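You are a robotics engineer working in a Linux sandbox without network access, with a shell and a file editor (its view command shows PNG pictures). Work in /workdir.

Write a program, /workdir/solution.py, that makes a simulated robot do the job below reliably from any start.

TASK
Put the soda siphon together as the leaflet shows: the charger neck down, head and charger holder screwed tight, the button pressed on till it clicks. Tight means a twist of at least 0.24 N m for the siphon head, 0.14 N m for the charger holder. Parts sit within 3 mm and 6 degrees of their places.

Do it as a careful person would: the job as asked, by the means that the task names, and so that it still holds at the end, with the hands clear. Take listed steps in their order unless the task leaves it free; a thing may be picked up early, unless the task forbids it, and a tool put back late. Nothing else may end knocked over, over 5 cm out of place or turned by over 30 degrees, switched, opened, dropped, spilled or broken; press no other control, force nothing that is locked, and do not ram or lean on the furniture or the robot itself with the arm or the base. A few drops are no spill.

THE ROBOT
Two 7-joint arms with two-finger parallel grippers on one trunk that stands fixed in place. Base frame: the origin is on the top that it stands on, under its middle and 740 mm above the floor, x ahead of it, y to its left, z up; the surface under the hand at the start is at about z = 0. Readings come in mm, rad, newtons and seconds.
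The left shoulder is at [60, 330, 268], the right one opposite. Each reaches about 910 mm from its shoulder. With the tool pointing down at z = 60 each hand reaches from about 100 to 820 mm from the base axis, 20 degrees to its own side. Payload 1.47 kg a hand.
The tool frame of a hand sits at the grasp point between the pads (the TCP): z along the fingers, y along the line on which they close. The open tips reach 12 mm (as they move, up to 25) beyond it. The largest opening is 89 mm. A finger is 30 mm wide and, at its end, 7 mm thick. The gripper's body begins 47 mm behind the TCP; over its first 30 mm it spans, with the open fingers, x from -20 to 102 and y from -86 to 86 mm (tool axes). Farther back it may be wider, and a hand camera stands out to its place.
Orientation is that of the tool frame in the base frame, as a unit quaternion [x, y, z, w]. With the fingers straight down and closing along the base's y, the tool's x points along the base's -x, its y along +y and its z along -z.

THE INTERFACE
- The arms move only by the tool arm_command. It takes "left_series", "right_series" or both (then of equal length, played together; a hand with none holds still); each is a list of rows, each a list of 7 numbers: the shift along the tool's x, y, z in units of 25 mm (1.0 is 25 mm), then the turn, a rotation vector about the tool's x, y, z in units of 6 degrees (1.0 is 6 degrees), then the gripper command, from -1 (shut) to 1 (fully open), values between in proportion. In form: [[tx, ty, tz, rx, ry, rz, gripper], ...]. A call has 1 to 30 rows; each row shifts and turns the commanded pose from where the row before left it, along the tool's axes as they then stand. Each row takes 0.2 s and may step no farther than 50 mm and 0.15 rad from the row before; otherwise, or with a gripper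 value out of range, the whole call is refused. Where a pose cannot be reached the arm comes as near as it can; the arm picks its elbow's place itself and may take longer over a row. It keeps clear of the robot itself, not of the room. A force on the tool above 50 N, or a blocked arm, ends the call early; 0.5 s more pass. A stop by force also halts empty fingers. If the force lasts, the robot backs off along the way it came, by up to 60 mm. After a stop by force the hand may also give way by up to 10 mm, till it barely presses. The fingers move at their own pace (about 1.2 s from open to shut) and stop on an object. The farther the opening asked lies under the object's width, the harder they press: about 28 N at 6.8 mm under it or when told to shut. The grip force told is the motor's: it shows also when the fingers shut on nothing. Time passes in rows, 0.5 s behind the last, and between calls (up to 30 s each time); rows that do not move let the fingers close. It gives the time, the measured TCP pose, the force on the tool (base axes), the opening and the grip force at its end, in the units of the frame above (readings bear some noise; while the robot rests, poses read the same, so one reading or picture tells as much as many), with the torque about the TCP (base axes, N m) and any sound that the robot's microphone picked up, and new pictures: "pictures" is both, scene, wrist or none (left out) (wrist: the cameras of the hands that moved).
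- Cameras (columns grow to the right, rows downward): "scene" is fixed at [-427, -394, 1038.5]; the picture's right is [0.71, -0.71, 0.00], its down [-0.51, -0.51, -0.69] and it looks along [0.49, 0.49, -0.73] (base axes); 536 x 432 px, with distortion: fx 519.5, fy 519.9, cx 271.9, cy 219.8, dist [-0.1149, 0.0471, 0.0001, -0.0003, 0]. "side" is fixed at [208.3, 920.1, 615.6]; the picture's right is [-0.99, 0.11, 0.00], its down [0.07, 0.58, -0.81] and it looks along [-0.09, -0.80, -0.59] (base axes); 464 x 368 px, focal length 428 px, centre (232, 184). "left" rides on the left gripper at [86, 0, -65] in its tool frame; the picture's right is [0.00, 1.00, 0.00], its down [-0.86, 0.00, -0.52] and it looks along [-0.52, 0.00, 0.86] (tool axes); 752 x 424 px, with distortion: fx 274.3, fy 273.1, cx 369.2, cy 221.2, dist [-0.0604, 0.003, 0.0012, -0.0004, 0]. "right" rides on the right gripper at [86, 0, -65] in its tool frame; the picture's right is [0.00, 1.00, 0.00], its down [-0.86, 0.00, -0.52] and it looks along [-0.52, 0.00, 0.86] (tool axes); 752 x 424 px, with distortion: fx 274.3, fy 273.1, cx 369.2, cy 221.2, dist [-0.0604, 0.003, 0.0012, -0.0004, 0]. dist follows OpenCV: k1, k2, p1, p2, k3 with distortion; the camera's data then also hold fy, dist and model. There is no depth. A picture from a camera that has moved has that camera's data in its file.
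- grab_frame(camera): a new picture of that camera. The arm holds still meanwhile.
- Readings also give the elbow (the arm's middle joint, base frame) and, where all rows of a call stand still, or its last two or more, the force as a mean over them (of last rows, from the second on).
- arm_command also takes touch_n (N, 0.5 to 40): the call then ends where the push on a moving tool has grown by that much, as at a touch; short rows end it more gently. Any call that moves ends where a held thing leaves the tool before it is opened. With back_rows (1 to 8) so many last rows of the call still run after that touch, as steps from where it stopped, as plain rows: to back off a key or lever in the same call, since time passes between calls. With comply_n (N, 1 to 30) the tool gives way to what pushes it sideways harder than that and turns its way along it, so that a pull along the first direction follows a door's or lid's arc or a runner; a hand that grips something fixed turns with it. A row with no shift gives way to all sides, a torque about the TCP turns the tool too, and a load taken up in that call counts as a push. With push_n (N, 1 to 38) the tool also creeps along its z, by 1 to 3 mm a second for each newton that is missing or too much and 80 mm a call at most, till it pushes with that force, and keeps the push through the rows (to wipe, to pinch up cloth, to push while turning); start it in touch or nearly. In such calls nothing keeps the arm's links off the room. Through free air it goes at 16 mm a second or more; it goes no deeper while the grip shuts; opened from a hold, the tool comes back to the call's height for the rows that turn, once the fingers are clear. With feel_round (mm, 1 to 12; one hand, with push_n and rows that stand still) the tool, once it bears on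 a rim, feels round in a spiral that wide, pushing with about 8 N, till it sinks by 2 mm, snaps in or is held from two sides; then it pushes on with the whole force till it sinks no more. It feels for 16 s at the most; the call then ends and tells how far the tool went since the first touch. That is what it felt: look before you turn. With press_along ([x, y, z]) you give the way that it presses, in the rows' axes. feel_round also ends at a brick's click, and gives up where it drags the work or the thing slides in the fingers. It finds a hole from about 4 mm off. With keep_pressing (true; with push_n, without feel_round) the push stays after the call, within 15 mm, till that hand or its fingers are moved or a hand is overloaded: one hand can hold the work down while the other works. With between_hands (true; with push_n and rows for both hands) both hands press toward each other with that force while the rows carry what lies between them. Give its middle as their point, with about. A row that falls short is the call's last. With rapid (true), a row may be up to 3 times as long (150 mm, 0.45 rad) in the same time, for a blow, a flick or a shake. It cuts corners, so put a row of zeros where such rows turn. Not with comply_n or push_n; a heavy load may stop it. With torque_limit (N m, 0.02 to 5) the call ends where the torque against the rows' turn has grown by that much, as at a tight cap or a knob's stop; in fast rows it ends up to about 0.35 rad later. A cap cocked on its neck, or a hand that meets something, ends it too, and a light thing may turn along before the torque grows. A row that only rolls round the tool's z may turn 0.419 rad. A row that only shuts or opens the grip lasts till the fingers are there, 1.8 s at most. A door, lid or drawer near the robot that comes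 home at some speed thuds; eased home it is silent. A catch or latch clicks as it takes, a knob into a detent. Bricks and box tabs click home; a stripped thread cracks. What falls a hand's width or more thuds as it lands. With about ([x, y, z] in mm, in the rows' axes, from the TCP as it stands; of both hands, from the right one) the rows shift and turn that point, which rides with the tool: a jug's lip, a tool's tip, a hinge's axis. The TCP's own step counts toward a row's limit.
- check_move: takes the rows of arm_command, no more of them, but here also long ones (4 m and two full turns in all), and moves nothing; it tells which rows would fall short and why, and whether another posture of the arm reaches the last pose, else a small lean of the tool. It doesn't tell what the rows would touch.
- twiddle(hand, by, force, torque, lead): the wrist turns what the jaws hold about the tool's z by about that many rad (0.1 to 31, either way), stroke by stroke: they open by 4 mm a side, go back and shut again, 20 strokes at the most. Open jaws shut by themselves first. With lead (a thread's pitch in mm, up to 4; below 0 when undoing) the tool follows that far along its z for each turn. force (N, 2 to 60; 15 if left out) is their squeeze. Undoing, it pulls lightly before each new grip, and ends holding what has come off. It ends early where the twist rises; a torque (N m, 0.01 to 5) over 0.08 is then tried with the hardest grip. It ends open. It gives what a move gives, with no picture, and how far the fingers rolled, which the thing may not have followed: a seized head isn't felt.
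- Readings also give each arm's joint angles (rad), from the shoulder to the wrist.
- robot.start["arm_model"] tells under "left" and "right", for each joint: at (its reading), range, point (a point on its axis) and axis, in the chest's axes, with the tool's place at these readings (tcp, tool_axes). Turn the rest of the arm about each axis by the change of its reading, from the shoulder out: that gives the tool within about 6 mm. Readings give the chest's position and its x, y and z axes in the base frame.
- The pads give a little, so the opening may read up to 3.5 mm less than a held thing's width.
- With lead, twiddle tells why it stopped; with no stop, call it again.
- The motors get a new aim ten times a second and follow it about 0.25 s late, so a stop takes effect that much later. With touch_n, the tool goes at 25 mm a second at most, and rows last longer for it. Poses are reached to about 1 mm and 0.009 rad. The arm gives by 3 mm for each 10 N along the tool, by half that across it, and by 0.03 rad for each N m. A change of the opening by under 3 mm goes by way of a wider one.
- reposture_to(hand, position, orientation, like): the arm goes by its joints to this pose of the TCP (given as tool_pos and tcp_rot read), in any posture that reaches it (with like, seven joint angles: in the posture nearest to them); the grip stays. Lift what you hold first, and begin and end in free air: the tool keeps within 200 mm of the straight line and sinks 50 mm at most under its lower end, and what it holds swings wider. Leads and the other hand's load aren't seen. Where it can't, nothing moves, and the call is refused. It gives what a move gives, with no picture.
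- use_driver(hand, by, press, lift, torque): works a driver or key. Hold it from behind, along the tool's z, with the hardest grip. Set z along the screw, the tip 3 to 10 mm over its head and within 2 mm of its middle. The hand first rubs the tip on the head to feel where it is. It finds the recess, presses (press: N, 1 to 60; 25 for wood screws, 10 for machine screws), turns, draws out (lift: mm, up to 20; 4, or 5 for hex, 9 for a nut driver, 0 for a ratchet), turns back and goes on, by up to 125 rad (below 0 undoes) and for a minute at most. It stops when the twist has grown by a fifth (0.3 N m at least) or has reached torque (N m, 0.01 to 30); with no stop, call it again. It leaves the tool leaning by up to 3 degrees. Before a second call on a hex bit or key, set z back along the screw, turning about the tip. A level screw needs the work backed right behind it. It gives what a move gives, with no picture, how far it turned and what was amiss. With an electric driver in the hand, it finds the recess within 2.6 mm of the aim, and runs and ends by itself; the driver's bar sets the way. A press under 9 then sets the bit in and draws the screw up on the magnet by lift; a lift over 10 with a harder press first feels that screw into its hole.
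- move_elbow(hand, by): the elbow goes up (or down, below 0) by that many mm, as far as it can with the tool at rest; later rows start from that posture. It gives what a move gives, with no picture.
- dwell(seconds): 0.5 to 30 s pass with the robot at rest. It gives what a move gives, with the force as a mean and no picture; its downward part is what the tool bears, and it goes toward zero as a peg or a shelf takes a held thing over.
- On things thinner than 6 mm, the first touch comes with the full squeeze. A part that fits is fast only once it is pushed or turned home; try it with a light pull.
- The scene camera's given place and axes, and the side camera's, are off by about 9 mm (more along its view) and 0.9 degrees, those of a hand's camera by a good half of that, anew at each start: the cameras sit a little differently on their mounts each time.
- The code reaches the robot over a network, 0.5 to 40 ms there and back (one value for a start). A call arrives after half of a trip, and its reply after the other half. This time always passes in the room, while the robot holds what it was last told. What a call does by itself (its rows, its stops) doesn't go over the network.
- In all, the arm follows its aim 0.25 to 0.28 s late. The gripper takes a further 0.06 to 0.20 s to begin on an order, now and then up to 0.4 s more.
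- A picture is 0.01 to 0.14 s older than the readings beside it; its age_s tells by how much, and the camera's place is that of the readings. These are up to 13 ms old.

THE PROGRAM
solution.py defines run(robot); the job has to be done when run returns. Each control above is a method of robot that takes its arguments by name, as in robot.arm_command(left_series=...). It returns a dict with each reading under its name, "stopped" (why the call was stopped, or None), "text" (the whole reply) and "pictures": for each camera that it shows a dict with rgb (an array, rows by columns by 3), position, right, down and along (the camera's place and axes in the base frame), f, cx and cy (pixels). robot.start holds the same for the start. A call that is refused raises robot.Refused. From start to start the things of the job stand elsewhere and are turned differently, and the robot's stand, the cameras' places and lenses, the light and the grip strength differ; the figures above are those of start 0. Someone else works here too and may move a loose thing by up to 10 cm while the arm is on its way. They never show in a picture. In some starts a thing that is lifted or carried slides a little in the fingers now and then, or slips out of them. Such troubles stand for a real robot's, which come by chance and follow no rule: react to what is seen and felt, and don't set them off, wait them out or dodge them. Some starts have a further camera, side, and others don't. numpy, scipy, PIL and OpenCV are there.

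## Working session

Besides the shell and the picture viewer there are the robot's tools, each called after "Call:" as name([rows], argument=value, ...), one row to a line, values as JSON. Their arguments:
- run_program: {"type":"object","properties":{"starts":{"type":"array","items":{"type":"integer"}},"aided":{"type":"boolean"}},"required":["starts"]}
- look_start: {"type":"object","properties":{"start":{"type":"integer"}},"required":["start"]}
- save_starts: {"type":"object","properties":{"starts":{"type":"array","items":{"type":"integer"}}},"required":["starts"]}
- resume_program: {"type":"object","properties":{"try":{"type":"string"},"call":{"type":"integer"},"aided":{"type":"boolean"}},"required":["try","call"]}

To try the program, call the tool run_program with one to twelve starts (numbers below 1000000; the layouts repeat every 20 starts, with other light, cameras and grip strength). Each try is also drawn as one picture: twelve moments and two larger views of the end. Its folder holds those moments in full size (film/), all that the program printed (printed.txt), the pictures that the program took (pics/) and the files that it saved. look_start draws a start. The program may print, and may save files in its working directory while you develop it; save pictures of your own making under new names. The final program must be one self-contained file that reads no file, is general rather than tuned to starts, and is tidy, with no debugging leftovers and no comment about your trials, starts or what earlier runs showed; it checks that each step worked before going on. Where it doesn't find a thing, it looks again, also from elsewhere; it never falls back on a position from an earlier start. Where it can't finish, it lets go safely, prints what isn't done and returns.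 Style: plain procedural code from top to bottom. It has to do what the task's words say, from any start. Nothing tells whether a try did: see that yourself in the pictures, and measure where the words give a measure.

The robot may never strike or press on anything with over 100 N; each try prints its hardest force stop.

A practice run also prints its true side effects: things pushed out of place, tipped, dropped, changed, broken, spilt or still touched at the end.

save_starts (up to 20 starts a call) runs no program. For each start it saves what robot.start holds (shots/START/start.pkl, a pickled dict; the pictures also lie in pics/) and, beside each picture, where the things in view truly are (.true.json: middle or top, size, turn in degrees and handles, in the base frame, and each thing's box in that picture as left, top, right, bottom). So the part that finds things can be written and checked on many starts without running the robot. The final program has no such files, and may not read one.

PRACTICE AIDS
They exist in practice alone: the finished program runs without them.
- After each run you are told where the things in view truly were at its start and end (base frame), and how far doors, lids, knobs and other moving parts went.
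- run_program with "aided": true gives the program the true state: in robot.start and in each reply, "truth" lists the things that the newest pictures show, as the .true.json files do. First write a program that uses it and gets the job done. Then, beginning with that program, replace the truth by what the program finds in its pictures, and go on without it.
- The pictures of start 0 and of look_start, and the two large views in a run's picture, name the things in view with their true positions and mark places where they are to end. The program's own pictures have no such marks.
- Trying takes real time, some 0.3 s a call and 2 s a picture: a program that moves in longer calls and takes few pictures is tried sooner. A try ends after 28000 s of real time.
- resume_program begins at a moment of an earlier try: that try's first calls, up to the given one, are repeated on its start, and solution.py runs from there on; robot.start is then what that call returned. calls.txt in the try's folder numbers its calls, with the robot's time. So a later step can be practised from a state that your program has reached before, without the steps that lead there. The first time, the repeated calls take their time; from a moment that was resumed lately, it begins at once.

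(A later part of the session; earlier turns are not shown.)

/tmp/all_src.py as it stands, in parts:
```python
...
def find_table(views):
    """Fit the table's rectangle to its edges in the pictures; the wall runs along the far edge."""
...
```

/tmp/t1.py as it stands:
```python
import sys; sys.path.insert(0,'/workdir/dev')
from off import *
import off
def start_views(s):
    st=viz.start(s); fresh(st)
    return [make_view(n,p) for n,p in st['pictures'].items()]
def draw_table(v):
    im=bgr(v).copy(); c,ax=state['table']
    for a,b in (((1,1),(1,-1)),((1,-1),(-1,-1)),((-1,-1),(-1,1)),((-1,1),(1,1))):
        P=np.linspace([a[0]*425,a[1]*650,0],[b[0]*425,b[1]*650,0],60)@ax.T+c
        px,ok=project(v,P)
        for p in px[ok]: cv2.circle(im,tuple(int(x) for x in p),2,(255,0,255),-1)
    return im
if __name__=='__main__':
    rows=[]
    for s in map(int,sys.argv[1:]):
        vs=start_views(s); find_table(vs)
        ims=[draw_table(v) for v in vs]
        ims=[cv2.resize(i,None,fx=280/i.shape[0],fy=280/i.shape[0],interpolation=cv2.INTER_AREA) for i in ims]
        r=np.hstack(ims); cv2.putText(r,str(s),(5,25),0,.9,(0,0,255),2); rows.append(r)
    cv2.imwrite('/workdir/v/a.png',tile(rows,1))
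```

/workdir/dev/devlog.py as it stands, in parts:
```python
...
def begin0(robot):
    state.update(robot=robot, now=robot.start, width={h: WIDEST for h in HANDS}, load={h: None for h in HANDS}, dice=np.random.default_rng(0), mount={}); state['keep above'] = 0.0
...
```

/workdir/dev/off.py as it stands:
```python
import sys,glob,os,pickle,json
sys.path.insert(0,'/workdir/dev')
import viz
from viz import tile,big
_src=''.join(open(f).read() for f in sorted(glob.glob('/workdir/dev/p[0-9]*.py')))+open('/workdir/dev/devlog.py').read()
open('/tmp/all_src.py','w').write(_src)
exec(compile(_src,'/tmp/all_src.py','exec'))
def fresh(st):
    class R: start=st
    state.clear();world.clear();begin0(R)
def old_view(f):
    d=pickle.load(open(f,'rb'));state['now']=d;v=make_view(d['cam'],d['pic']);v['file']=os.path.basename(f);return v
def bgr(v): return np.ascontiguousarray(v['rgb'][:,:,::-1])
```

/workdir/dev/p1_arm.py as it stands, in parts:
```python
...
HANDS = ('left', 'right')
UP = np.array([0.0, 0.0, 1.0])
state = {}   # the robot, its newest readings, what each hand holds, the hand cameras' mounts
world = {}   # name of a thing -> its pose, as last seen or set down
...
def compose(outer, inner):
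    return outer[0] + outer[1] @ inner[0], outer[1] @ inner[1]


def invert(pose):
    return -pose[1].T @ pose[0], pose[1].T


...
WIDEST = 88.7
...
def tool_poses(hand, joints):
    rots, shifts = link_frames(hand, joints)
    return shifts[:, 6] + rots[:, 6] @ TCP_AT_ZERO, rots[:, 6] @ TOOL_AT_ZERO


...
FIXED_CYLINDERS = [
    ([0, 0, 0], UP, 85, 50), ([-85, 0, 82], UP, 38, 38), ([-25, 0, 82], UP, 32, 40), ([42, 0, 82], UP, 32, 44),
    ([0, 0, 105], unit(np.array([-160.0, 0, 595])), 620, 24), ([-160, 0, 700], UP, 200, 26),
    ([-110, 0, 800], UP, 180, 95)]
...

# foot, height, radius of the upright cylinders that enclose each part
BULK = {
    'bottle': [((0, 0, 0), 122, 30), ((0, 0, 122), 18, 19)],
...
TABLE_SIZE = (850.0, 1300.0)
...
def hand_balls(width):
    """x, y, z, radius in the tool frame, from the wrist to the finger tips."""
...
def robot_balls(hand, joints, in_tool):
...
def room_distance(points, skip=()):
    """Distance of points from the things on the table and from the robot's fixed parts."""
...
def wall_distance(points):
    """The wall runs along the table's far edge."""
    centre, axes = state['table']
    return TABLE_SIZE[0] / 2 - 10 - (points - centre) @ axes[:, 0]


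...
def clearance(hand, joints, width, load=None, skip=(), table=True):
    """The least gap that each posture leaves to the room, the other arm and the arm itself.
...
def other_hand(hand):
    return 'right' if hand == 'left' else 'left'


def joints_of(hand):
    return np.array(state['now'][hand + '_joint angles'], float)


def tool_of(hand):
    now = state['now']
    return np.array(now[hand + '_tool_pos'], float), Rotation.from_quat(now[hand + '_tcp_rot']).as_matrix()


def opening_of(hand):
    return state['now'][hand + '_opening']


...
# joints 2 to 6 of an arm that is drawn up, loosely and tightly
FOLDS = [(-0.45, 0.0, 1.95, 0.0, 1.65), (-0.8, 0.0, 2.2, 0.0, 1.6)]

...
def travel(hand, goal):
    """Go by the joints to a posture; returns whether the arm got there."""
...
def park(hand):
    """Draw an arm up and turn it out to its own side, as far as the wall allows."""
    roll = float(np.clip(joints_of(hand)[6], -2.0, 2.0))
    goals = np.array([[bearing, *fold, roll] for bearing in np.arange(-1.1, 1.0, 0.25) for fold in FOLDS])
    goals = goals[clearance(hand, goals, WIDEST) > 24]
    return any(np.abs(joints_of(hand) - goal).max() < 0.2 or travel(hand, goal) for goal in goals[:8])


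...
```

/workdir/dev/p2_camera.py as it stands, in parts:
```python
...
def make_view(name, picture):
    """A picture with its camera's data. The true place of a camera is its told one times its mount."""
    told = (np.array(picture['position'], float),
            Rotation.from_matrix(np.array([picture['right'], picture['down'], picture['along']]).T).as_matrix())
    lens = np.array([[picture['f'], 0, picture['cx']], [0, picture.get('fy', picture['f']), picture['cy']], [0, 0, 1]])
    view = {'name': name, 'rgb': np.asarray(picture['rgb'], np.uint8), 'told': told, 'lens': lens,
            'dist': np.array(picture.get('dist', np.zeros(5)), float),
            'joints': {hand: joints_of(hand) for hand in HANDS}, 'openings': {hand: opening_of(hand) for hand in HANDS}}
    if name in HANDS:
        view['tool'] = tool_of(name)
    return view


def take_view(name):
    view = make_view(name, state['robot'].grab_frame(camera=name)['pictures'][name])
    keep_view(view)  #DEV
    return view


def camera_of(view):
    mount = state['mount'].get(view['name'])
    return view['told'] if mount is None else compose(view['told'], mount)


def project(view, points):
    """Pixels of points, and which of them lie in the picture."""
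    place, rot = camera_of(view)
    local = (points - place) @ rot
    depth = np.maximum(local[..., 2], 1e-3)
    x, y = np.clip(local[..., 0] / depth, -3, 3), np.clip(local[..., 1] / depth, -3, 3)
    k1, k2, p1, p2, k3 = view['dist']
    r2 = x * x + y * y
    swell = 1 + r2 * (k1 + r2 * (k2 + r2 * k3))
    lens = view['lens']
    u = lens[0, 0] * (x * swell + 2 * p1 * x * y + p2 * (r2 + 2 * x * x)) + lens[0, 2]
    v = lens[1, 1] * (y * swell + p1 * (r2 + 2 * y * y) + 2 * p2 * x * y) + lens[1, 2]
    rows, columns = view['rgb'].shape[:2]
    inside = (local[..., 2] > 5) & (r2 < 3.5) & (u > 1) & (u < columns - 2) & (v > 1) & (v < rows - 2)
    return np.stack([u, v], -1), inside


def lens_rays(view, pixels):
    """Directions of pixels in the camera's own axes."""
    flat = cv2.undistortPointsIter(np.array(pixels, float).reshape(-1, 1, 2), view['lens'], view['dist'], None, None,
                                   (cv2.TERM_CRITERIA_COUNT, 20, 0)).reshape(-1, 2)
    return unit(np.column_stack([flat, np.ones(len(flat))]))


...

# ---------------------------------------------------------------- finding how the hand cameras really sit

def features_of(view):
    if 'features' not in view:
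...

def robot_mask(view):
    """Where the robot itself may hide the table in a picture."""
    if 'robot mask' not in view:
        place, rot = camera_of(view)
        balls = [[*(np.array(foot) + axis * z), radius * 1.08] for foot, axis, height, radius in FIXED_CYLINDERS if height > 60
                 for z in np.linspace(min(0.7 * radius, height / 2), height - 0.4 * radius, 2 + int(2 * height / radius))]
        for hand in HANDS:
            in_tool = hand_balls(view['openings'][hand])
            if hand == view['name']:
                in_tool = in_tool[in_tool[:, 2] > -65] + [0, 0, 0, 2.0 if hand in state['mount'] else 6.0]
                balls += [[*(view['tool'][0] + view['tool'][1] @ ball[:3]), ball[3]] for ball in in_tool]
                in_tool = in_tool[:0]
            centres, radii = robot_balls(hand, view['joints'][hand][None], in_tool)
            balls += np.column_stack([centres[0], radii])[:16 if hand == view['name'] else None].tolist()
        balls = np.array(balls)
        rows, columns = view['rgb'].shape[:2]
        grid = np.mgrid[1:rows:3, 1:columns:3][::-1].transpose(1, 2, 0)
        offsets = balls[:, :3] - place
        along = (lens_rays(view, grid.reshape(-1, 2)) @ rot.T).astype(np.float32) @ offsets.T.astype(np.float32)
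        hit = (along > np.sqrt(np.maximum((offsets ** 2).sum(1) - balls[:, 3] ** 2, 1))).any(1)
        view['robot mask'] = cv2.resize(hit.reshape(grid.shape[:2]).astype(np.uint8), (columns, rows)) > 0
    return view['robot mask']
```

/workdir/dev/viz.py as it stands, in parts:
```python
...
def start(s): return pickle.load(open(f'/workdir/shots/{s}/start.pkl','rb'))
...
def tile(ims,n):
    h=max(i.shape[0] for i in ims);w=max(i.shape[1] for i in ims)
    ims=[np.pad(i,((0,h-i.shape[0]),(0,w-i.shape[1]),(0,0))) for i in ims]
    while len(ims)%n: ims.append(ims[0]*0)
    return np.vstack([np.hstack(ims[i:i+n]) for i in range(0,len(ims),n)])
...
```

```bash
cd /workdir && python - <<'E'
s=open('dev/p1_arm.py').read()
s=s.replace("(-0.8, 0.0, 2.2, 0.0, 1.6)]","(-0.9, 0.0, 2.2, 0.0, 1.8)]")
open('dev/p1_arm.py','w').write(s)
s=open('dev/p2_camera.py').read()
a=s.index('def robot_mask(')
s=s[:a].rstrip('\n')+'\n'
s=s.replace("""            'dist': np.array(picture.get('dist', np.zeros(5)), float),
""","""            'dist': np.array(picture.get('dist', np.zeros(5)), float), 'size': np.shape(picture['rgb'])[:2],
""")
s=s.replace("""        view['tool'] = tool_of(name)
    return view
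""","""        view['tool'] = tool_of(name)
        state.setdefault(name + ' view', view)
    return view


def planned_view(hand, joints, tool):
    \"\"\"What the hand's camera would be from another posture.\"\"\"
    known = state[hand + ' view']
    view = {key: known[key] for key in ('name', 'lens', 'dist', 'size')}
    view.update(tool=tool, told=compose(tool, compose(invert(known['tool']), known['told'])),
                joints={hand: joints, other_hand(hand): joints_of(other_hand(hand))},
                openings={hand: opening_of(hand) for hand in HANDS})
    return view
""")
s=s.replace("rows, columns = view['rgb'].shape[:2]","rows, columns = view['size']")
s=s.replace("""

# ---------------------------------------------------------------- finding how""",'''

def robot_hides(view, rays):
    """Which rays from a camera meet the robot."""
    balls = [FIXED_BALLS]
    for hand in HANDS:
        in_tool = hand_balls(view['openings'][hand])
        own = hand == view['name']
        if own:
            fingers = in_tool[in_tool[:, 2] > -65]
            margin = 2.0 if hand in state['mount'] else 6.0
            balls.append(np.column_stack([view['tool'][0] + fingers[:, :3] @ view['tool'][1].T, fingers[:, 3] + margin]))
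        centres, radii = robot_balls(hand, view['joints'][hand][None], in_tool)
        balls.append(np.column_stack([centres[0], radii])[:16 if own else None])
    balls = np.vstack(balls)
    offsets = balls[:, :3] - camera_of(view)[0]
    grazing = np.sqrt(np.maximum((offsets ** 2).sum(1) - balls[:, 3] ** 2, 1))
    return (rays.astype(np.float32) @ offsets.T.astype(np.float32) > grazing).any(-1)


def robot_mask(view):
    """Where the robot itself may hide the table in a picture."""
    if 'robot mask' not in view:
        rows, columns = view['size']
        grid = np.mgrid[1:rows:3, 1:columns:3][::-1].transpose(1, 2, 0)
        hidden = robot_hides(view, lens_rays(view, grid.reshape(-1, 2)) @ camera_of(view)[1].T)
        view['robot mask'] = cv2.resize(hidden.reshape(grid.shape[:2]).astype(np.uint8), (columns, rows)) > 0
    return view['robot mask']


# ---------------------------------------------------------------- finding how''')
open('dev/p2_camera.py','w').write(s)
s=open('dev/p1_arm.py').read()
s=s.replace("""
# foot, height, radius of the upright""","""FIXED_BALLS = np.array([[*(np.array(foot) + axis * z), radius * 1.08] for foot, axis, height, radius in FIXED_CYLINDERS if height > 60
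                        for z in np.linspace(min(0.7 * radius, height / 2), height - 0.4 * radius, 2 + int(2 * height / radius))])

# foot, height, radius of the upright""")
open('dev/p1_arm.py','w').write(s)
E
cat > dev/p6_survey.py <<'E'


# ---------------------------------------------------------------- looking round

def table_cells(step, margin):
    """A grid of spots on the table."""
    centre, axes = state['table']
    x, y = [np.arange(margin - size / 2, size / 2 - margin, step) for size in TABLE_SIZE]
    return np.stack([*np.meshgrid(x, y, indexing='ij'), np.zeros((len(x), len(y)))], -1) @ axes.T + centre


def sight_of(view, points):
    """How well a view shows each point, from 0 to 1."""
    way = points - camera_of(view)[0]
    far = np.linalg.norm(way, axis=1)
    seen = project(view, points)[1] & ~robot_hides(view, way / far[:, None])
    return seen * np.minimum((480 / far) ** 2, 1)


def high_postures(hand, count):
    """Postures, by chance, from which the hand looks down on the table from over all things on it."""
    joints = state['dice'].uniform([-2.0, -0.9, 0, 1.2, -0.45, -0.45, -2.8], [2.5, 0.2, 0, 2.5, 0.45, 0.45, 2.8], (30 * count, 7))
    joints[:, 5] += math.pi - joints[:, 3] - joints[:, 1]
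    places, rots = tool_poses(hand, joints)
    chosen = np.flatnonzero((places[:, 2] > 340) & (places[:, 2] < 420) & (rots[:, 2, :] @ [-0.52, 0, 0.86] < -0.72))[:3 * count]
    chosen = chosen[clearance(hand, joints[chosen], WIDEST) > 26][:count]
    return [(joints[i], (places[i], rots[i])) for i in chosen]


def survey(points, count):
    """Take so many pictures with the hands that each point is seen well in several."""
    for hand in HANDS:
        park(hand)
    options = [(hand, joints, sight_of(planned_view(hand, joints, tool), points))
               for hand in HANDS if state['load'][hand] is None for joints, tool in high_postures(hand, 120)]
    wanted, chosen = np.ones(len(points)), []
    for _ in range(count):
        spent = [hand for hand in HANDS if sum(other == hand for other, _ in chosen) >= 0.6 * count + 0.5]
        gains = [(hand not in spent) * (wanted @ sight) for hand, _, sight in options]
        hand, joints, sight = options.pop(int(np.argmax(gains)))
        wanted *= 1 - 0.55 * sight
        chosen.append((hand, joints))
    state['wanted'] = wanted  #DEV
    views = []
    for hand in HANDS:
        for joints in sorted((joints for other, joints in chosen if other == hand), key=lambda joints: joints[0]):
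            if travel(hand, joints):
                views.append(take_view(hand))
        park(hand)
    return views
E
cat > dev/mock.py <<'E'
# kinematic stand-in for the robot (dev only)
import copy
class Mock:
    class Refused(Exception): pass
    def __init__(s, start):
        s.start = start; s.now = {k: v for k, v in start.items() if k != 'pictures'}; s.now['stopped'] = None; s.now['text'] = ''; s.n = 0; s.hook = None
    def put(s, hand, q):
        p, r = tool_poses(hand, q[None]); s.now = dict(s.now)
        s.now[hand + '_joint angles'] = list(q); s.now[hand + '_tool_pos'] = list(p[0]); s.now[hand + '_tcp_rot'] = list(Rotation.from_matrix(r[0]).as_quat())
    def reposture_to(s, hand, position, orientation, like):
        d = np.abs(np.array(like) - s.now[hand + '_joint angles']).max(); s.put(hand, np.array(like)); s.now['time_s'] += 1 + d; s.n += 1; return s.now
    def grab_frame(s, camera):
        return {'pictures': {camera: s.start['pictures'][camera]}}
E
cat > /tmp/t6.py <<'E'
from t1 import *
exec(open('/workdir/dev/mock.py').read())
import time
ims=[]
for s in (0,2,6,8,13,18,19,4):
    st=viz.start(s); state.clear(); world.clear(); begin0(Mock(st)); state['save']=False
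    vs=[make_view(n,p) for n,p in st['pictures'].items()]; find_table(vs); state['keep above']=275.
    cells=table_cells(35,20).reshape(-1,3); cells=cells[(room_distance(cells+UP*30)>25)&(wall_distance(cells)>200)]
    t=time.time(); V=survey(cells+UP*20,12); print(s,len(V),time.time()-t,state['now']['time_s'],state['robot'].n,np.sort(state['wanted'])[[-1,-5,-20,-100]])
    k=.3; im=np.full((400,480,3),255,np.uint8); f=lambda p:(int(240-p[1]*k),int(290-p[0]*k))
    for c,w in zip(cells,state['wanted']): cv2.circle(im,f(c),5,(int(255-255*w),int(255-255*w),255),-1)
    for v in V: cv2.circle(im,f(v['tool'][0]),4,(255,0,0) if v['name']=='left' else (0,150,0),-1); cv2.line(im,f(v['tool'][0]),f(v['tool'][0]+100*v['tool'][1]@[-.52,0,.86]),(0,0,0))
    ims.append(im)
cv2.imwrite('/workdir/v/a.png',tile(ims,4))
E
cd /tmp; python t6.py
```

```text
[2]   call left reposture [209.65 624.02 408.77] F [-0.7  0.2 -0.3] T [ 0.01 -0.02  0.01] w 88.7 0.0  ['']
[4]   call right reposture [ 487.01 -372.49  370.76] F [ 0.6 -0.3  0.3] T [ 0.    0.03 -0.02] w 88.8 0.0  ['']
[5]   call right reposture [ 209.65 -624.02  408.77] F [ 0.6 -0.3  0.3] T [ 0.    0.03 -0.02] w 88.8 0.0  ['']
[8]   call left reposture [198.83 731.83 358.93] F [-0.7  0.2 -0.3] T [ 0.01 -0.02  0.01] w 88.7 0.0  ['']
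[10]   call left reposture [139.77 570.89 354.81] F [-0.7  0.2 -0.3] T [ 0.01 -0.02  0.01] w 88.7 0.0  ['']
[13]   call left reposture [406.08 564.49 342.94] F [-0.7  0.2 -0.3] T [ 0.01 -0.02  0.01] w 88.7 0.0  ['']
[15]   call left reposture [392.06 423.52 415.86] F [-0.7  0.2 -0.3] T [ 0.01 -0.02  0.01] w 88.7 0.0  ['']
[16]   call left reposture [435.82 328.16 348.99] F [-0.7  0.2 -0.3] T [ 0.01 -0.02  0.01] w 88.7 0.0  ['']
[18]   call left reposture [442.69 242.78 357.68] F [-0.7  0.2 -0.3] T [ 0.01 -0.02  0.01] w 88.7 0.0  ['']
[20]   call left reposture [377.42 133.87 366.4 ] F [-0.7  0.2 -0.3] T [ 0.01 -0.02  0.01] w 88.7 0.0  ['']
[22]   call left reposture [283.54  56.37 379.54] F [-0.7  0.2 -0.3] T [ 0.01 -0.02  0.01] w 88.7 0.0  ['']
[24]   call left reposture [256.83  29.08 384.3 ] F [-0.7  0.2 -0.3] T [ 0.01 -0.02  0.01] w 88.7 0.0  ['']
[26]   call left reposture [402.66 346.77 394.19] F [-0.7  0.2 -0.3] T [ 0.01 -0.02  0.01] w 88.7 0.0  ['']
[28]   call left reposture [209.65 624.02 408.77] F [-0.7  0.2 -0.3] T [ 0.01 -0.02  0.01] w 88.7 0.0  ['']
[31]   call right reposture [ 295.72 -528.5   351.75] F [ 0.6 -0.3  0.3] T [ 0.    0.03 -0.02] w 88.8 0.0  ['']
[33]   call right reposture [ 299.5  -338.48  354.53] F [ 0.6 -0.3  0.3] T [ 0.    0.03 -0.02] w 88.8 0.0  ['']
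[35]   call right reposture [ 360.71 -214.04  394.74] F [ 0.6 -0.3  0.3] T [ 0.    0.03 -0.02] w 88.8 0.0  ['']
[37]   call right reposture [272.43 -48.3  383.48] F [ 0.6 -0.3  0.3] T [ 0.    0.03 -0.02] w 88.8 0.0  ['']
[38]   call right reposture [ 89.5   67.66 380.85] F [ 0.6 -0.3  0.3] T [ 0.    0.03 -0.02] w 88.8 0.0  ['']
[40]   call right reposture [ 365.76 -114.58  386.69] F [ 0.6 -0.3  0.3] T [ 0.    0.03 -0.02] w 88.8 0.0  ['']
[42]   call right reposture [ 399.84 -417.39  395.82] F [ 0.6 -0.3  0.3] T [ 0.    0.03 -0.02] w 88.8 0.0  ['']
[44]   call right reposture [ 209.65 -624.02  408.77] F [ 0.6 -0.3  0.3] T [ 0.    0.03 -0.02] w 88.8 0.0  ['']
0 12 0.6049284934997559 44.10298238207979 22 [0.34 0.24 0.12 0.05]
[2]   call left reposture [209.65 624.02 408.77] F [-0.1  0.  -0.3] T [ 0.   -0.02  0.  ] w 88.9 0.1  ['']
[4]   call right reposture [ 257.61 -349.83  414.12] F [-0.3 -0.5 -0.2] T [-0.03 -0.01  0.02] w 88.7 0.0  ['']
[6]   call left reposture [309.55 609.81 381.81] F [-0.1  0.  -0.3] T [ 0.   -0.02  0.  ] w 88.9 0.1  ['']
[9]   call left reposture [406.08 564.49 342.94] F [-0.1  0.  -0.3] T [ 0.   -0.02  0.  ] w 88.9 0.1  ['']
[10]   call left reposture [529.68 504.25 375.91] F [-0.1  0.  -0.3] T [ 0.   -0.02  0.  ] w 88.9 0.1  ['']
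[13]   call left reposture [328.16 270.09 399.37] F [-0.1  0.  -0.3] T [ 0.   -0.02  0.  ] w 88.9 0.1  ['']
[15]   call left reposture [435.82 328.16 348.99] F [-0.1  0.  -0.3] T [ 0.   -0.02  0.  ] w 88.9 0.1  ['']
[17]   call left reposture [518.23 408.96 355.26] F [-0.1  0.  -0.3] T [ 0.   -0.02  0.  ] w 88.9 0.1  ['']
[20]   call left reposture [516.56 361.94 372.61] F [-0.1  0.  -0.3] T [ 0.   -0.02  0.  ] w 88.9 0.1  ['']
[22]   call left reposture [500.18 304.98 395.93] F [-0.1  0.  -0.3] T [ 0.   -0.02  0.  ] w 88.9 0.1  ['']
[24]   call left reposture [317.05  91.8  405.58] F [-0.1  0.  -0.3] T [ 0.   -0.02  0.  ] w 88.9 0.1  ['']
[27]   call left reposture [109.1   60.23 364.47] F [-0.1  0.  -0.3] T [ 0.   -0.02  0.  ] w 88.9 0.1  ['']
[29]   call left reposture [304.41 175.06 381.09] F [-0.1  0.  -0.3] T [ 0.   -0.02  0.  ] w 88.9 0.1  ['']
[30]   call left reposture [357.43 410.53 395.89] F [-0.1  0.  -0.3] T [ 0.   -0.02  0.  ] w 88.9 0.1  ['']
[32]   call left reposture [209.65 624.02 408.77] F [-0.1  0.  -0.3] T [ 0.   -0.02  0.  ] w 88.9 0.1  ['']
[36]   call right reposture [ 278.22 -191.92  386.62] F [-0.3 -0.5 -0.2] T [-0.03 -0.01  0.02] w 88.7 0.0  ['']
[39]   call right reposture [167.55 -35.84 344.77] F [-0.3 -0.5 -0.2] T [-0.03 -0.01  0.02] w 88.7 0.0  ['']
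[42]   call right reposture [ 114.64 -105.    344.57] F [-0.3 -0.5 -0.2] T [-0.03 -0.01  0.02] w 88.7 0.0  ['']
[46]   call right reposture [  76.97 -179.52  343.17] F [-0.3 -0.5 -0.2] T [-0.03 -0.01  0.02] w 88.7 0.0  ['']
[48]   call right reposture [ 88.87  -1.35 408.77] F [-0.3 -0.5 -0.2] T [-0.03 -0.01  0.02] w 88.7 0.0  ['']
[51]   call right reposture [  9.59  58.11 360.85] F [-0.3 -0.5 -0.2] T [-0.03 -0.01  0.02] w 88.7 0.0  ['']
[51] no route right [ 1.89 -0.69  0.    2.22  0.39  1.88 -2.49]
[51] no route right [ 2.38 -0.5   0.    2.19  0.37  1.27 -1.48]
[52]   call right reposture [203.89 -68.65 394.88] F [-0.3 -0.5 -0.2] T [-0.03 -0.01  0.02] w 88.7 0.0  ['']
[54]   call right reposture [ 242.93 -252.66  414.12] F [-0.3 -0.5 -0.2] T [-0.03 -0.01  0.02] w 88.7 0.0  ['']
2 10 1.8018252849578857 54.04476068470002 23 [0.65 0.3  0.14 0.07]
[2]   call left reposture [209.65 624.02 408.77] F [-1.  -0.2  0.6] T [ 0.   -0.01 -0.01] w 88.8 0.1  ['']
[3]   call right reposture [ 392.51 -174.09  407.43] F [-0.2 -0.1  0. ] T [ 0.02 -0.03 -0.02] w 88.7 0.0  ['']
[5]   call right reposture [ 256.37 -300.32  414.12] F [-0.2 -0.1  0. ] T [ 0.02 -0.03 -0.02] w 88.7 0.0  ['']
[7]   call left reposture [198.83 731.83 358.93] F [-1.  -0.2  0.6] T [ 0.   -0.01 -0.01] w 88.8 0.1  ['']
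[10]   call left reposture [420.6  650.11 395.65] F [-1.  -0.2  0.6] T [ 0.   -0.01 -0.01] w 88.8 0.1  ['']
[11]   call left reposture [406.08 564.49 342.94] F [-1.  -0.2  0.6] T [ 0.   -0.01 -0.01] w 88.8 0.1  ['']
[13]   call left reposture [328.16 270.09 399.37] F [-1.  -0.2  0.6] T [ 0.   -0.01 -0.01] w 88.8 0.1  ['']
[15]   call left reposture [586.24 363.03 349.99] F [-1.  -0.2  0.6] T [ 0.   -0.01 -0.01] w 88.8 0.1  ['']
[16]   call left reposture [516.05 317.72 355.87] F [-1.  -0.2  0.6] T [ 0.   -0.01 -0.01] w 88.8 0.1  ['']
[18]   call left reposture [331.32  91.25 375.11] F [-1.  -0.2  0.6] T [ 0.   -0.01 -0.01] w 88.8 0.1  ['']
[20]   call left reposture [109.1   60.23 364.47] F [-1.  -0.2  0.6] T [ 0.   -0.01 -0.01] w 88.8 0.1  ['']
[21]   call left reposture [ 54.8   55.74 364.3 ] F [-1.  -0.2  0.6] T [ 0.   -0.01 -0.01] w 88.8 0.1  ['']
[23]   call left reposture [174.18 116.64 349.91] F [-1.  -0.2  0.6] T [ 0.   -0.01 -0.01] w 88.8 0.1  ['']
[24]   call left reposture [-41.43 123.16 525.91] F [-1.  -0.2  0.6] T [ 0.   -0.01 -0.01] w 88.8 0.1  ['']
[25]   call left reposture [-82.54 140.19 408.63] F [-1.  -0.2  0.6] T [ 0.   -0.01 -0.01] w 88.8 0.1  ['']
[27]   call left reposture [-24.57 124.53 492.52] F [-1.  -0.2  0.6] T [ 0.   -0.01 -0.01] w 88.8 0.1  ['']
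[28]   call left reposture [204.19  12.74 466.07] F [-1.  -0.2  0.6] T [ 0.   -0.01 -0.01] w 88.8 0.1  ['']
[30]   call left reposture [489.69 138.83 394.51] F [-1.  -0.2  0.6] T [ 0.   -0.01 -0.01] w 88.8 0.1  ['']
[32]   call left reposture [473.28 366.21 444.  ] F [-1.  -0.2  0.6] T [ 0.   -0.01 -0.01] w 88.8 0.1  ['']
[33]   call left reposture [358.72 523.21 479.72] F [-1.  -0.2  0.6] T [ 0.   -0.01 -0.01] w 88.8 0.1  ['']
[35]   call left reposture [213.49 588.91 495.53] F [-1.  -0.2  0.6] T [ 0.   -0.01 -0.01] w 88.8 0.1  ['']
[36]   call left reposture [209.65 624.02 408.77] F [-1.  -0.2  0.6] T [ 0.   -0.01 -0.01] w 88.8 0.1  ['']
[39]   call right reposture [ 370.06 -129.09  430.47] F [-0.2 -0.1  0. ] T [ 0.02 -0.03 -0.02] w 88.7 0.0  ['']
[42]   call right reposture [332.02 144.03 369.45] F [-0.2 -0.1  0. ] T [ 0.02 -0.03 -0.02] w 88.7 0.0  ['']
[44]   call right reposture [ 50.6  -77.35 409.81] F [-0.2 -0.1  0. ] T [ 0.02 -0.03 -0.02] w 88.7 0.0  ['']
[45]   call right reposture [151.66  47.49 371.02] F [-0.2 -0.1  0. ] T [ 0.02 -0.03 -0.02] w 88.7 0.0  ['']
[48]   call right reposture [  9.59  58.11 360.85] F [-0.2 -0.1  0. ] T [ 0.02 -0.03 -0.02] w 88.7 0.0  ['']
[50]   call right reposture [203.89 -68.65 394.88] F [-0.2 -0.1  0. ] T [ 0.02 -0.03 -0.02] w 88.7 0.0  ['']
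[52]   call right reposture [ 242.93 -252.66  414.12] F [-0.2 -0.1  0. ] T [ 0.02 -0.03 -0.02] w 88.7 0.0  ['']
6 12 1.2167744636535645 51.617788953681014 29 [0.56 0.28 0.17 0.07]
[2]   call left reposture [450.75 354.91 411.97] F [-0.4 -0.3 -0.5] T [-0.02  0.01  0.01] w 88.9 0.1  ['']
[4]   call left reposture [209.65 624.02 408.77] F [-0.4 -0.3 -0.5] T [-0.02  0.01  0.01] w 88.9 0.1  ['']
[5]   call right reposture [ 209.65 -624.02  408.77] F [-1.1 -0.9 -0.7] T [ 0.   -0.01  0.01] w 88.7 0.0  ['']
[7]   call left reposture [388.38 482.11 384.6 ] F [-0.4 -0.3 -0.5] T [-0.02  0.01  0.01] w 88.9 0.1  ['']
[9]   call left reposture [442.69 242.78 357.68] F [-0.4 -0.3 -0.5] T [-0.02  0.01  0.01] w 88.9 0.1  ['']
[12]   call left reposture [316.96   5.99 388.12] F [-0.4 -0.3 -0.5] T [-0.02  0.01  0.01] w 88.9 0.1  ['']
[14]   call left reposture [225.9   48.41 367.82] F [-0.4 -0.3 -0.5] T [-0.02  0.01  0.01] w 88.9 0.1  ['']
[17]   call left reposture [121.29  90.38 370.28] F [-0.4 -0.3 -0.5] T [-0.02  0.01  0.01] w 88.9 0.1  ['']
[20]   call left reposture [203.12   2.07 367.23] F [-0.4 -0.3 -0.5] T [-0.02  0.01  0.01] w 88.9 0.1  ['']
[23]   call left reposture [ 263.69 -100.27  363.92] F [-0.4 -0.3 -0.5] T [-0.02  0.01  0.01] w 88.9 0.1  ['']
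[25]   call left reposture [109.1   60.23 364.47] F [-0.4 -0.3 -0.5] T [-0.02  0.01  0.01] w 88.9 0.1  ['']
[27]   call left reposture [304.41 175.06 381.09] F [-0.4 -0.3 -0.5] T [-0.02  0.01  0.01] w 88.9 0.1  ['']
[28]   call left reposture [357.43 410.53 395.89] F [-0.4 -0.3 -0.5] T [-0.02  0.01  0.01] w 88.9 0.1  ['']
[30]   call left reposture [209.65 624.02 408.77] F [-0.4 -0.3 -0.5] T [-0.02  0.01  0.01] w 88.9 0.1  ['']
[32]   call right reposture [   1.54 -608.69  355.27] F [-1.1 -0.9 -0.7] T [ 0.   -0.01  0.01] w 88.7 0.0  ['']
[34]   call right reposture [  -7.69 -669.97  347.27] F [-1.1 -0.9 -0.7] T [ 0.   -0.01  0.01] w 88.7 0.0  ['']
[36]   call right reposture [ 122.07 -757.53  356.25] F [-1.1 -0.9 -0.7] T [ 0.   -0.01  0.01] w 88.7 0.0  ['']
[39]   call right reposture [ 280.39 -806.03  349.85] F [-1.1 -0.9 -0.7] T [ 0.   -0.01  0.01] w 88.7 0.0  ['']
[40]   call right reposture [ 243.99 -548.6   389.78] F [-1.1 -0.9 -0.7] T [ 0.   -0.01  0.01] w 88.7 0.0  ['']
[42]   call right reposture [ 278.32 -534.15  350.84] F [-1.1 -0.9 -0.7] T [ 0.   -0.01  0.01] w 88.7 0.0  ['']
[44]   call right reposture [ 423.99 -504.2   383.28] F [-1.1 -0.9 -0.7] T [ 0.   -0.01  0.01] w 88.7 0.0  ['']
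[46]   call right reposture [ 452.06 -252.8   379.23] F [-1.1 -0.9 -0.7] T [ 0.   -0.01  0.01] w 88.7 0.0  ['']
[47]   call right reposture [325.65 -33.39 378.68] F [-1.1 -0.9 -0.7] T [ 0.   -0.01  0.01] w 88.7 0.0  ['']
[49]   call right reposture [ 89.5   67.66 380.85] F [-1.1 -0.9 -0.7] T [ 0.   -0.01  0.01] w 88.7 0.0  ['']
[51]   call right reposture [ 365.76 -114.58  386.69] F [-1.1 -0.9 -0.7] T [ 0.   -0.01  0.01] w 88.7 0.0  ['']
[53]   call right reposture [ 399.84 -417.39  395.82] F [-1.1 -0.9 -0.7] T [ 0.   -0.01  0.01] w 88.7 0.0  ['']
[55]   call right reposture [ 209.65 -624.02  408.77] F [-1.1 -0.9 -0.7] T [ 0.   -0.01  0.01] w 88.7 0.0  ['']
8 12 0.7048444747924805 54.85425153943119 27 [1.   0.28 0.1  0.05]
[2]   call left reposture [209.65 624.02 408.77] F [ 0.5 -0.8  0. ] T [-0.02  0.01  0.  ] w 88.6 0.0  ['']
[3]   call right reposture [285.12 -88.83 408.77] F [ 0.  -0.5  0.2] T [ 0.01  0.01 -0.01] w 88.7 0.1  ['']
[5]   call right reposture [ 320.74 -301.23  418.64] F [ 0.  -0.5  0.2] T [ 0.01  0.01 -0.01] w 88.7 0.1  ['']
[7]   call right reposture [ 223.91 -442.14  414.12] F [ 0.  -0.5  0.2] T [ 0.01  0.01 -0.01] w 88.7 0.1  ['']
[9]   call left reposture [309.55 609.81 381.81] F [ 0.5 -0.8  0. ] T [-0.02  0.01  0.  ] w 88.6 0.0  ['']
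[12]   call left reposture [406.08 564.49 342.94] F [ 0.5 -0.8  0. ] T [-0.02  0.01  0.  ] w 88.6 0.0  ['']
[14]   call left reposture [500.9  548.18 418.6 ] F [ 0.5 -0.8  0. ] T [-0.02  0.01  0.  ] w 88.6 0.0  ['']
[15]   call left reposture [529.68 504.25 375.91] F [ 0.5 -0.8  0. ] T [-0.02  0.01  0.  ] w 88.6 0.0  ['']
[17]   call left reposture [328.16 270.09 399.37] F [ 0.5 -0.8  0. ] T [-0.02  0.01  0.  ] w 88.6 0.0  ['']
[19]   call left reposture [586.24 363.03 349.99] F [ 0.5 -0.8  0. ] T [-0.02  0.01  0.  ] w 88.6 0.0  ['']
[22]   call left reposture [518.23 408.96 355.26] F [ 0.5 -0.8  0. ] T [-0.02  0.01  0.  ] w 88.6 0.0  ['']
[24]   call left reposture [356.76 114.37 371.44] F [ 0.5 -0.8  0. ] T [-0.02  0.01  0.  ] w 88.6 0.0  ['']
[25]   call left reposture [109.1   60.23 364.47] F [ 0.5 -0.8  0. ] T [-0.02  0.01  0.  ] w 88.6 0.0  ['']
[27]   call left reposture [304.41 175.06 381.09] F [ 0.5 -0.8  0. ] T [-0.02  0.01  0.  ] w 88.6 0.0  ['']
[29]   call left reposture [357.43 410.53 395.89] F [ 0.5 -0.8  0. ] T [-0.02  0.01  0.  ] w 88.6 0.0  ['']
[31]   call left reposture [209.65 624.02 408.77] F [ 0.5 -0.8  0. ] T [-0.02  0.01  0.  ] w 88.6 0.0  ['']
[31] no route right [ 1.13  0.13  0.    1.52 -0.19  1.37  1.59]
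[33]   call right reposture [ 308.32 -245.44  418.64] F [ 0.  -0.5  0.2] T [ 0.01  0.01 -0.01] w 88.7 0.1  ['']
[35]   call right reposture [162.02 -16.26 408.77] F [ 0.  -0.5  0.2] T [ 0.01  0.01 -0.01] w 88.7 0.1  ['']
[36]   call right reposture [154.58  34.41 391.13] F [ 0.  -0.5  0.2] T [ 0.01  0.01 -0.01] w 88.7 0.1  ['']
[39]   call right reposture [  76.97 -179.52  343.17] F [ 0.  -0.5  0.2] T [ 0.01  0.01 -0.01] w 88.7 0.1  ['']
[41]   call right reposture [ -81.84 -158.26  342.77] F [ 0.  -0.5  0.2] T [ 0.01  0.01 -0.01] w 88.7 0.1  ['']
[42]   call right reposture [ -62.06 -116.05  383.94] F [ 0.  -0.5  0.2] T [ 0.01  0.01 -0.01] w 88.7 0.1  ['']
[44]   call right reposture [-207.31 -291.25  657.93] F [ 0.  -0.5  0.2] T [ 0.01  0.01 -0.01] w 88.7 0.1  ['']
[46]   call right reposture [-231.53 -123.43  419.51] F [ 0.  -0.5  0.2] T [ 0.01  0.01 -0.01] w 88.7 0.1  ['']
[47]   call right reposture [-265.04 -123.    373.03] F [ 0.  -0.5  0.2] T [ 0.01  0.01 -0.01] w 88.7 0.1  ['']
[47] no route right [-0.35 -0.9   0.    2.2   0.    1.8  -1.48]
[47] no route right [-0.1  -0.9   0.    2.2   0.    1.8  -1.48]
[47] no route right [ 0.15 -0.45  0.    1.95  0.    1.65 -1.48]
[47] no route right [ 0.15 -0.9   0.    2.2   0.    1.8  -1.48]
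[47] no route right [ 0.4  -0.45  0.    1.95  0.    1.65 -1.48]
[47] no route right [ 0.4  -0.9   0.    2.2   0.    1.8  -1.48]
[49]   call right reposture [-260.81 -212.03  477.16] F [ 0.  -0.5  0.2] T [ 0.01  0.01 -0.01] w 88.7 0.1  ['']
[50]   call right reposture [-143.7  -149.86  449.55] F [ 0.  -0.5  0.2] T [ 0.01  0.01 -0.01] w 88.7 0.1  ['']
[52]   call right reposture [ -30.94 -150.97  428.57] F [ 0.  -0.5  0.2] T [ 0.01  0.01 -0.01] w 88.7 0.1  ['']
[54]   call right reposture [ 369.44 -220.37  324.15] F [ 0.  -0.5  0.2] T [ 0.01  0.01 -0.01] w 88.7 0.1  ['']
[55]   call right reposture [ 322.64 -130.34  408.77] F [ 0.  -0.5  0.2] T [ 0.01  0.01 -0.01] w 88.7 0.1  ['']
13 11 7.043071985244751 54.77748964800337 30 [0.68 0.33 0.13 0.06]
[1]   call left reposture [252.69  62.21 408.77] F [ 0.8  0.2 -0.1] T [-0.02  0.02  0.02] w 88.8 0.1  ['']
[3]   call left reposture [318.38 284.71 418.64] F [ 0.8  0.2 -0.1] T [-0.02  0.02  0.02] w 88.8 0.1  ['']
[5]   call left reposture [223.91 442.14 414.12] F [ 0.8  0.2 -0.1] T [-0.02  0.02  0.02] w 88.8 0.1  ['']
[6]   call right reposture [ 209.65 -624.02  408.77] F [0.4 1.1 0.4] T [ 0.02  0.03 -0.02] w 88.7 0.0  ['']
[8]   call left reposture [266.77 409.7  542.48] F [ 0.8  0.2 -0.1] T [-0.02  0.02  0.02] w 88.8 0.1  ['']
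[9]   call left reposture [302.53 182.64 383.55] F [ 0.8  0.2 -0.1] T [-0.02  0.02  0.02] w 88.8 0.1  ['']
[12]   call left reposture [314.53  80.18 401.99] F [ 0.8  0.2 -0.1] T [-0.02  0.02  0.02] w 88.8 0.1  ['']
[14]   call left reposture [313.46 -24.09 437.28] F [ 0.8  0.2 -0.1] T [-0.02  0.02  0.02] w 88.8 0.1  ['']
[16]   call left reposture [414.71 -99.77 385.58] F [ 0.8  0.2 -0.1] T [-0.02  0.02  0.02] w 88.8 0.1  ['']
[17]   call left reposture [192.04  38.36 346.7 ] F [ 0.8  0.2 -0.1] T [-0.02  0.02  0.02] w 88.8 0.1  ['']
[19]   call left reposture [324.04 160.21 381.27] F [ 0.8  0.2 -0.1] T [-0.02  0.02  0.02] w 88.8 0.1  ['']
[21]   call left reposture [247.85  42.14 340.56] F [ 0.8  0.2 -0.1] T [-0.02  0.02  0.02] w 88.8 0.1  ['']
[24]   call left reposture [ 44.45  98.4  422.7 ] F [ 0.8  0.2 -0.1] T [-0.02  0.02  0.02] w 88.8 0.1  ['']
[26]   call left reposture [-82.54 140.19 408.63] F [ 0.8  0.2 -0.1] T [-0.02  0.02  0.02] w 88.8 0.1  ['']
[26] no route left [ 2.02 -0.83  0.    2.42  0.36  1.42 -1.98]
[26] no route left [-0.6  -0.9   0.    2.2   0.    1.8  -0.81]
[26] no route left [-0.35 -0.9   0.    2.2   0.    1.8  -0.81]
[26] no route left [-0.1  -0.9   0.    2.2   0.    1.8  -0.81]
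[26] no route left [ 0.15 -0.9   0.    2.2   0.    1.8  -0.81]
[27]   call left reposture [-24.57 124.53 492.52] F [ 0.8  0.2 -0.1] T [-0.02  0.02  0.02] w 88.8 0.1  ['']
[29]   call left reposture [ 244.09 -102.77  394.51] F [ 0.8  0.2 -0.1] T [-0.02  0.02  0.02] w 88.8 0.1  ['']
[30]   call left reposture [330.85  55.94 464.09] F [ 0.8  0.2 -0.1] T [-0.02  0.02  0.02] w 88.8 0.1  ['']
[32]   call left reposture [329.12 195.21 495.53] F [ 0.8  0.2 -0.1] T [-0.02  0.02  0.02] w 88.8 0.1  ['']
[33]   call left reposture [363.87 201.53 408.77] F [ 0.8  0.2 -0.1] T [-0.02  0.02  0.02] w 88.8 0.1  ['']
[35]   call right reposture [ 378.86 -593.64  370.72] F [0.4 1.1 0.4] T [ 0.02  0.03 -0.02] w 88.7 0.0  ['']
[37]   call right reposture [ 451.77 -518.87  390.43] F [0.4 1.1 0.4] T [ 0.02  0.03 -0.02] w 88.7 0.0  ['']
[40]   call right reposture [ 506.72 -430.1   416.93] F [0.4 1.1 0.4] T [ 0.02  0.03 -0.02] w 88.7 0.0  ['']
[42]   call right reposture [ 464.33 -279.4   359.13] F [0.4 1.1 0.4] T [ 0.02  0.03 -0.02] w 88.7 0.0  ['']
[45]   call right reposture [ 461.19 -313.73  379.44] F [0.4 1.1 0.4] T [ 0.02  0.03 -0.02] w 88.7 0.0  ['']
[47]   call right reposture [ 455.75 -353.04  414.93] F [0.4 1.1 0.4] T [ 0.02  0.03 -0.02] w 88.7 0.0  ['']
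[50]   call right reposture [ 521.61 -252.96  369.9 ] F [0.4 1.1 0.4] T [ 0.02  0.03 -0.02] w 88.7 0.0  ['']
[52]   call right reposture [ 564.53 -141.68  347.64] F [0.4 1.1 0.4] T [ 0.02  0.03 -0.02] w 88.7 0.0  ['']
[54]   call right reposture [ 438.91 -174.37  396.27] F [0.4 1.1 0.4] T [ 0.02  0.03 -0.02] w 88.7 0.0  ['']
[55]   call right reposture [ 326.29 -208.66  367.57] F [0.4 1.1 0.4] T [ 0.02  0.03 -0.02] w 88.7 0.0  ['']
[58]   call right reposture [ 192.42 -147.14  340.62] F [0.4 1.1 0.4] T [ 0.02  0.03 -0.02] w 88.7 0.0  ['']
[60]   call right reposture [  76.97 -179.52  343.17] F [0.4 1.1 0.4] T [ 0.02  0.03 -0.02] w 88.7 0.0  ['']
[62]   call right reposture [154.33 -66.87 336.73] F [0.4 1.1 0.4] T [ 0.02  0.03 -0.02] w 88.7 0.0  ['']
[65]   call right reposture [203.83  49.53 353.5 ] F [0.4 1.1 0.4] T [ 0.02  0.03 -0.02] w 88.7 0.0  ['']
[67]   call right reposture [ 410.2  -177.59  368.38] F [0.4 1.1 0.4] T [ 0.02  0.03 -0.02] w 88.7 0.0  ['']
[68]   call right reposture [ 393.44 -455.03  386.22] F [0.4 1.1 0.4] T [ 0.02  0.03 -0.02] w 88.7 0.0  ['']
[70]   call right reposture [ 209.65 -624.02  408.77] F [0.4 1.1 0.4] T [ 0.02  0.03 -0.02] w 88.7 0.0  ['']
18 11 4.563114643096924 70.32886018822293 36 [0.27 0.21 0.13 0.07]
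[2]   call left reposture [209.65 624.02 408.77] F [ 0.9 -0.7  0.5] T [ 0.01 -0.02 -0.01] w 88.8 0.1  ['']
[2] no route right [-1.1 -0.9  0.   2.2  0.   1.8 -2. ]
[4]   call right reposture [ 250.47 -435.49  400.59] F [ 0.2  0.5 -0.2] T [0.02 0.   0.  ] w 88.8 0.0  ['']
[6]   call right reposture [ 191.08 -479.21  414.12] F [ 0.2  0.5 -0.2] T [0.02 0.   0.  ] w 88.8 0.0  ['']
[8]   call left reposture [480.11 591.34 374.32] F [ 0.9 -0.7  0.5] T [ 0.01 -0.02 -0.01] w 88.8 0.1  ['']
[9]   call left reposture [595.05 483.37 412.48] F [ 0.9 -0.7  0.5] T [ 0.01 -0.02 -0.01] w 88.8 0.1  ['']
[12]   call left reposture [412.2  270.12 380.86] F [ 0.9 -0.7  0.5] T [ 0.01 -0.02 -0.01] w 88.8 0.1  ['']
[15]   call left reposture [516.57 382.38 342.  ] F [ 0.9 -0.7  0.5] T [ 0.01 -0.02 -0.01] w 88.8 0.1  ['']
[17]   call left reposture [331.95 351.9  342.38] F [ 0.9 -0.7  0.5] T [ 0.01 -0.02 -0.01] w 88.8 0.1  ['']
[20]   call left reposture [234.75 130.64 419.21] F [ 0.9 -0.7  0.5] T [ 0.01 -0.02 -0.01] w 88.8 0.1  ['']
[21]   call left reposture [338.25 271.16 418.12] F [ 0.9 -0.7  0.5] T [ 0.01 -0.02 -0.01] w 88.8 0.1  ['']
[23]   call left reposture [336.77 460.96 414.7 ] F [ 0.9 -0.7  0.5] T [ 0.01 -0.02 -0.01] w 88.8 0.1  ['']
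[25]   call left reposture [209.65 624.02 408.77] F [ 0.9 -0.7  0.5] T [ 0.01 -0.02 -0.01] w 88.8 0.1  ['']
[25] no route right [ 0.88 -0.76  0.    2.33  0.06  1.37  1.17]
[26]   call right reposture [ 226.96 -418.49  400.93] F [ 0.2  0.5 -0.2] T [0.02 0.   0.  ] w 88.8 0.0  ['']
[29]   call right reposture [ 204.14 -289.55  656.35] F [ 0.2  0.5 -0.2] T [0.02 0.   0.  ] w 88.8 0.0  ['']
[31]   call right reposture [ 309.03 -176.25  580.78] F [ 0.2  0.5 -0.2] T [0.02 0.   0.  ] w 88.8 0.0  ['']
[33]   call right reposture [273.92   9.41 453.76] F [ 0.2  0.5 -0.2] T [0.02 0.   0.  ] w 88.8 0.0  ['']
[34]   call right reposture [218.02   5.04 374.71] F [ 0.2  0.5 -0.2] T [0.02 0.   0.  ] w 88.8 0.0  ['']
[37]   call right reposture [204.73  67.22 353.55] F [ 0.2  0.5 -0.2] T [0.02 0.   0.  ] w 88.8 0.0  ['']
[39]   call right reposture [162.26 122.94 343.85] F [ 0.2  0.5 -0.2] T [0.02 0.   0.  ] w 88.8 0.0  ['']
[42]   call right reposture [123.59  -8.46 416.03] F [ 0.2  0.5 -0.2] T [0.02 0.   0.  ] w 88.8 0.0  ['']
[43]   call right reposture [143.81 -51.82 368.76] F [ 0.2  0.5 -0.2] T [0.02 0.   0.  ] w 88.8 0.0  ['']
[46]   call right reposture [ 94.59 -29.24 534.66] F [ 0.2  0.5 -0.2] T [0.02 0.   0.  ] w 88.8 0.0  ['']
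[49]   call right reposture [ 23.59 -82.69 425.97] F [ 0.2  0.5 -0.2] T [0.02 0.   0.  ] w 88.8 0.0  ['']
[51]   call right reposture [-108.75 -168.72  359.44] F [ 0.2  0.5 -0.2] T [0.02 0.   0.  ] w 88.8 0.0  ['']
[52]   call right reposture [ -30.55 -175.3   409.82] F [ 0.2  0.5 -0.2] T [0.02 0.   0.  ] w 88.8 0.0  ['']
[52] no route right [-1.1 -0.9  0.   2.2  0.   1.8 -1.5]
[54]   call right reposture [ 112.9  -152.    410.62] F [ 0.2  0.5 -0.2] T [0.02 0.   0.  ] w 88.8 0.0  ['']
[56]   call right reposture [ 231.75 -243.81  412.06] F [ 0.2  0.5 -0.2] T [0.02 0.   0.  ] w 88.8 0.0  ['']
[57]   call right reposture [ 246.56 -398.1   414.12] F [ 0.2  0.5 -0.2] T [0.02 0.   0.  ] w 88.8 0.0  ['']
19 11 4.387891054153442 57.431347955109835 28 [0.33 0.29 0.18 0.06]
[1]   call left reposture [209.65 624.02 408.77] F [ 0.   0.1 -0.5] T [ 0.02 -0.01 -0.02] w 88.5 0.0  ['']
[3]   call right reposture [ 486.03 -412.57  374.24] F [-0.1  0.1  0.6] T [0.03 0.   0.  ] w 88.8 0.0  ['']
[5]   call right reposture [ 209.65 -624.02  408.77] F [-0.1  0.1  0.6] T [0.03 0.   0.  ] w 88.8 0.0  ['']
[7]   call left reposture [198.83 731.83 358.93] F [ 0.   0.1 -0.5] T [ 0.02 -0.01 -0.02] w 88.5 0.0  ['']
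[9]   call left reposture [139.77 570.89 354.81] F [ 0.   0.1 -0.5] T [ 0.02 -0.01 -0.02] w 88.5 0.0  ['']
[13]   call left reposture [406.08 564.49 342.94] F [ 0.   0.1 -0.5] T [ 0.02 -0.01 -0.02] w 88.5 0.0  ['']
[15]   call left reposture [441.29 349.91 359.8 ] F [ 0.   0.1 -0.5] T [ 0.02 -0.01 -0.02] w 88.5 0.0  ['']
[16]   call left reposture [442.69 242.78 357.68] F [ 0.   0.1 -0.5] T [ 0.02 -0.01 -0.02] w 88.5 0.0  ['']
[19]   call left reposture [256.83  29.08 384.3 ] F [ 0.   0.1 -0.5] T [ 0.02 -0.01 -0.02] w 88.5 0.0  ['']
[21]   call left reposture [274.42 -25.   363.93] F [ 0.   0.1 -0.5] T [ 0.02 -0.01 -0.02] w 88.5 0.0  ['']
[24]   call left reposture [ 263.69 -100.27  363.92] F [ 0.   0.1 -0.5] T [ 0.02 -0.01 -0.02] w 88.5 0.0  ['']
[26]   call left reposture [182.4  -83.65 383.43] F [ 0.   0.1 -0.5] T [ 0.02 -0.01 -0.02] w 88.5 0.0  ['']
[29]   call left reposture [102.02 -46.94 412.48] F [ 0.   0.1 -0.5] T [ 0.02 -0.01 -0.02] w 88.5 0.0  ['']
[31]   call left reposture [358.1  123.4  413.94] F [ 0.   0.1 -0.5] T [ 0.02 -0.01 -0.02] w 88.5 0.0  ['']
[33]   call left reposture [395.6  414.69 412.69] F [ 0.   0.1 -0.5] T [ 0.02 -0.01 -0.02] w 88.5 0.0  ['']
[34]   call left reposture [209.65 624.02 408.77] F [ 0.   0.1 -0.5] T [ 0.02 -0.01 -0.02] w 88.5 0.0  ['']
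[37]   call right reposture [ 296.97 -484.09  384.92] F [-0.1  0.1  0.6] T [0.03 0.   0.  ] w 88.8 0.0  ['']
[40]   call right reposture [ 299.5  -338.48  354.53] F [-0.1  0.1  0.6] T [0.03 0.   0.  ] w 88.8 0.0  ['']
[42]   call right reposture [478.33  -8.63 368.98] F [-0.1  0.1  0.6] T [0.03 0.   0.  ] w 88.8 0.0  ['']
[45]   call right reposture [184.61  74.58 409.96] F [-0.1  0.1  0.6] T [0.03 0.   0.  ] w 88.8 0.0  ['']
[47]   call right reposture [258.03 107.68 388.82] F [-0.1  0.1  0.6] T [0.03 0.   0.  ] w 88.8 0.0  ['']
[50]   call right reposture [332.02 144.03 369.45] F [-0.1  0.1  0.6] T [0.03 0.   0.  ] w 88.8 0.0  ['']
[52]   call right reposture [ 511.14 -179.39  392.66] F [-0.1  0.1  0.6] T [0.03 0.   0.  ] w 88.8 0.0  ['']
[54]   call right reposture [ 431.44 -485.36  405.74] F [-0.1  0.1  0.6] T [0.03 0.   0.  ] w 88.8 0.0  ['']
[55]   call right reposture [ 209.65 -624.02  408.77] F [-0.1  0.1  0.6] T [0.03 0.   0.  ] w 88.8 0.0  ['']
4 12 0.5878958702087402 55.35211401962224 25 [0.49 0.3  0.16 0.06]
```

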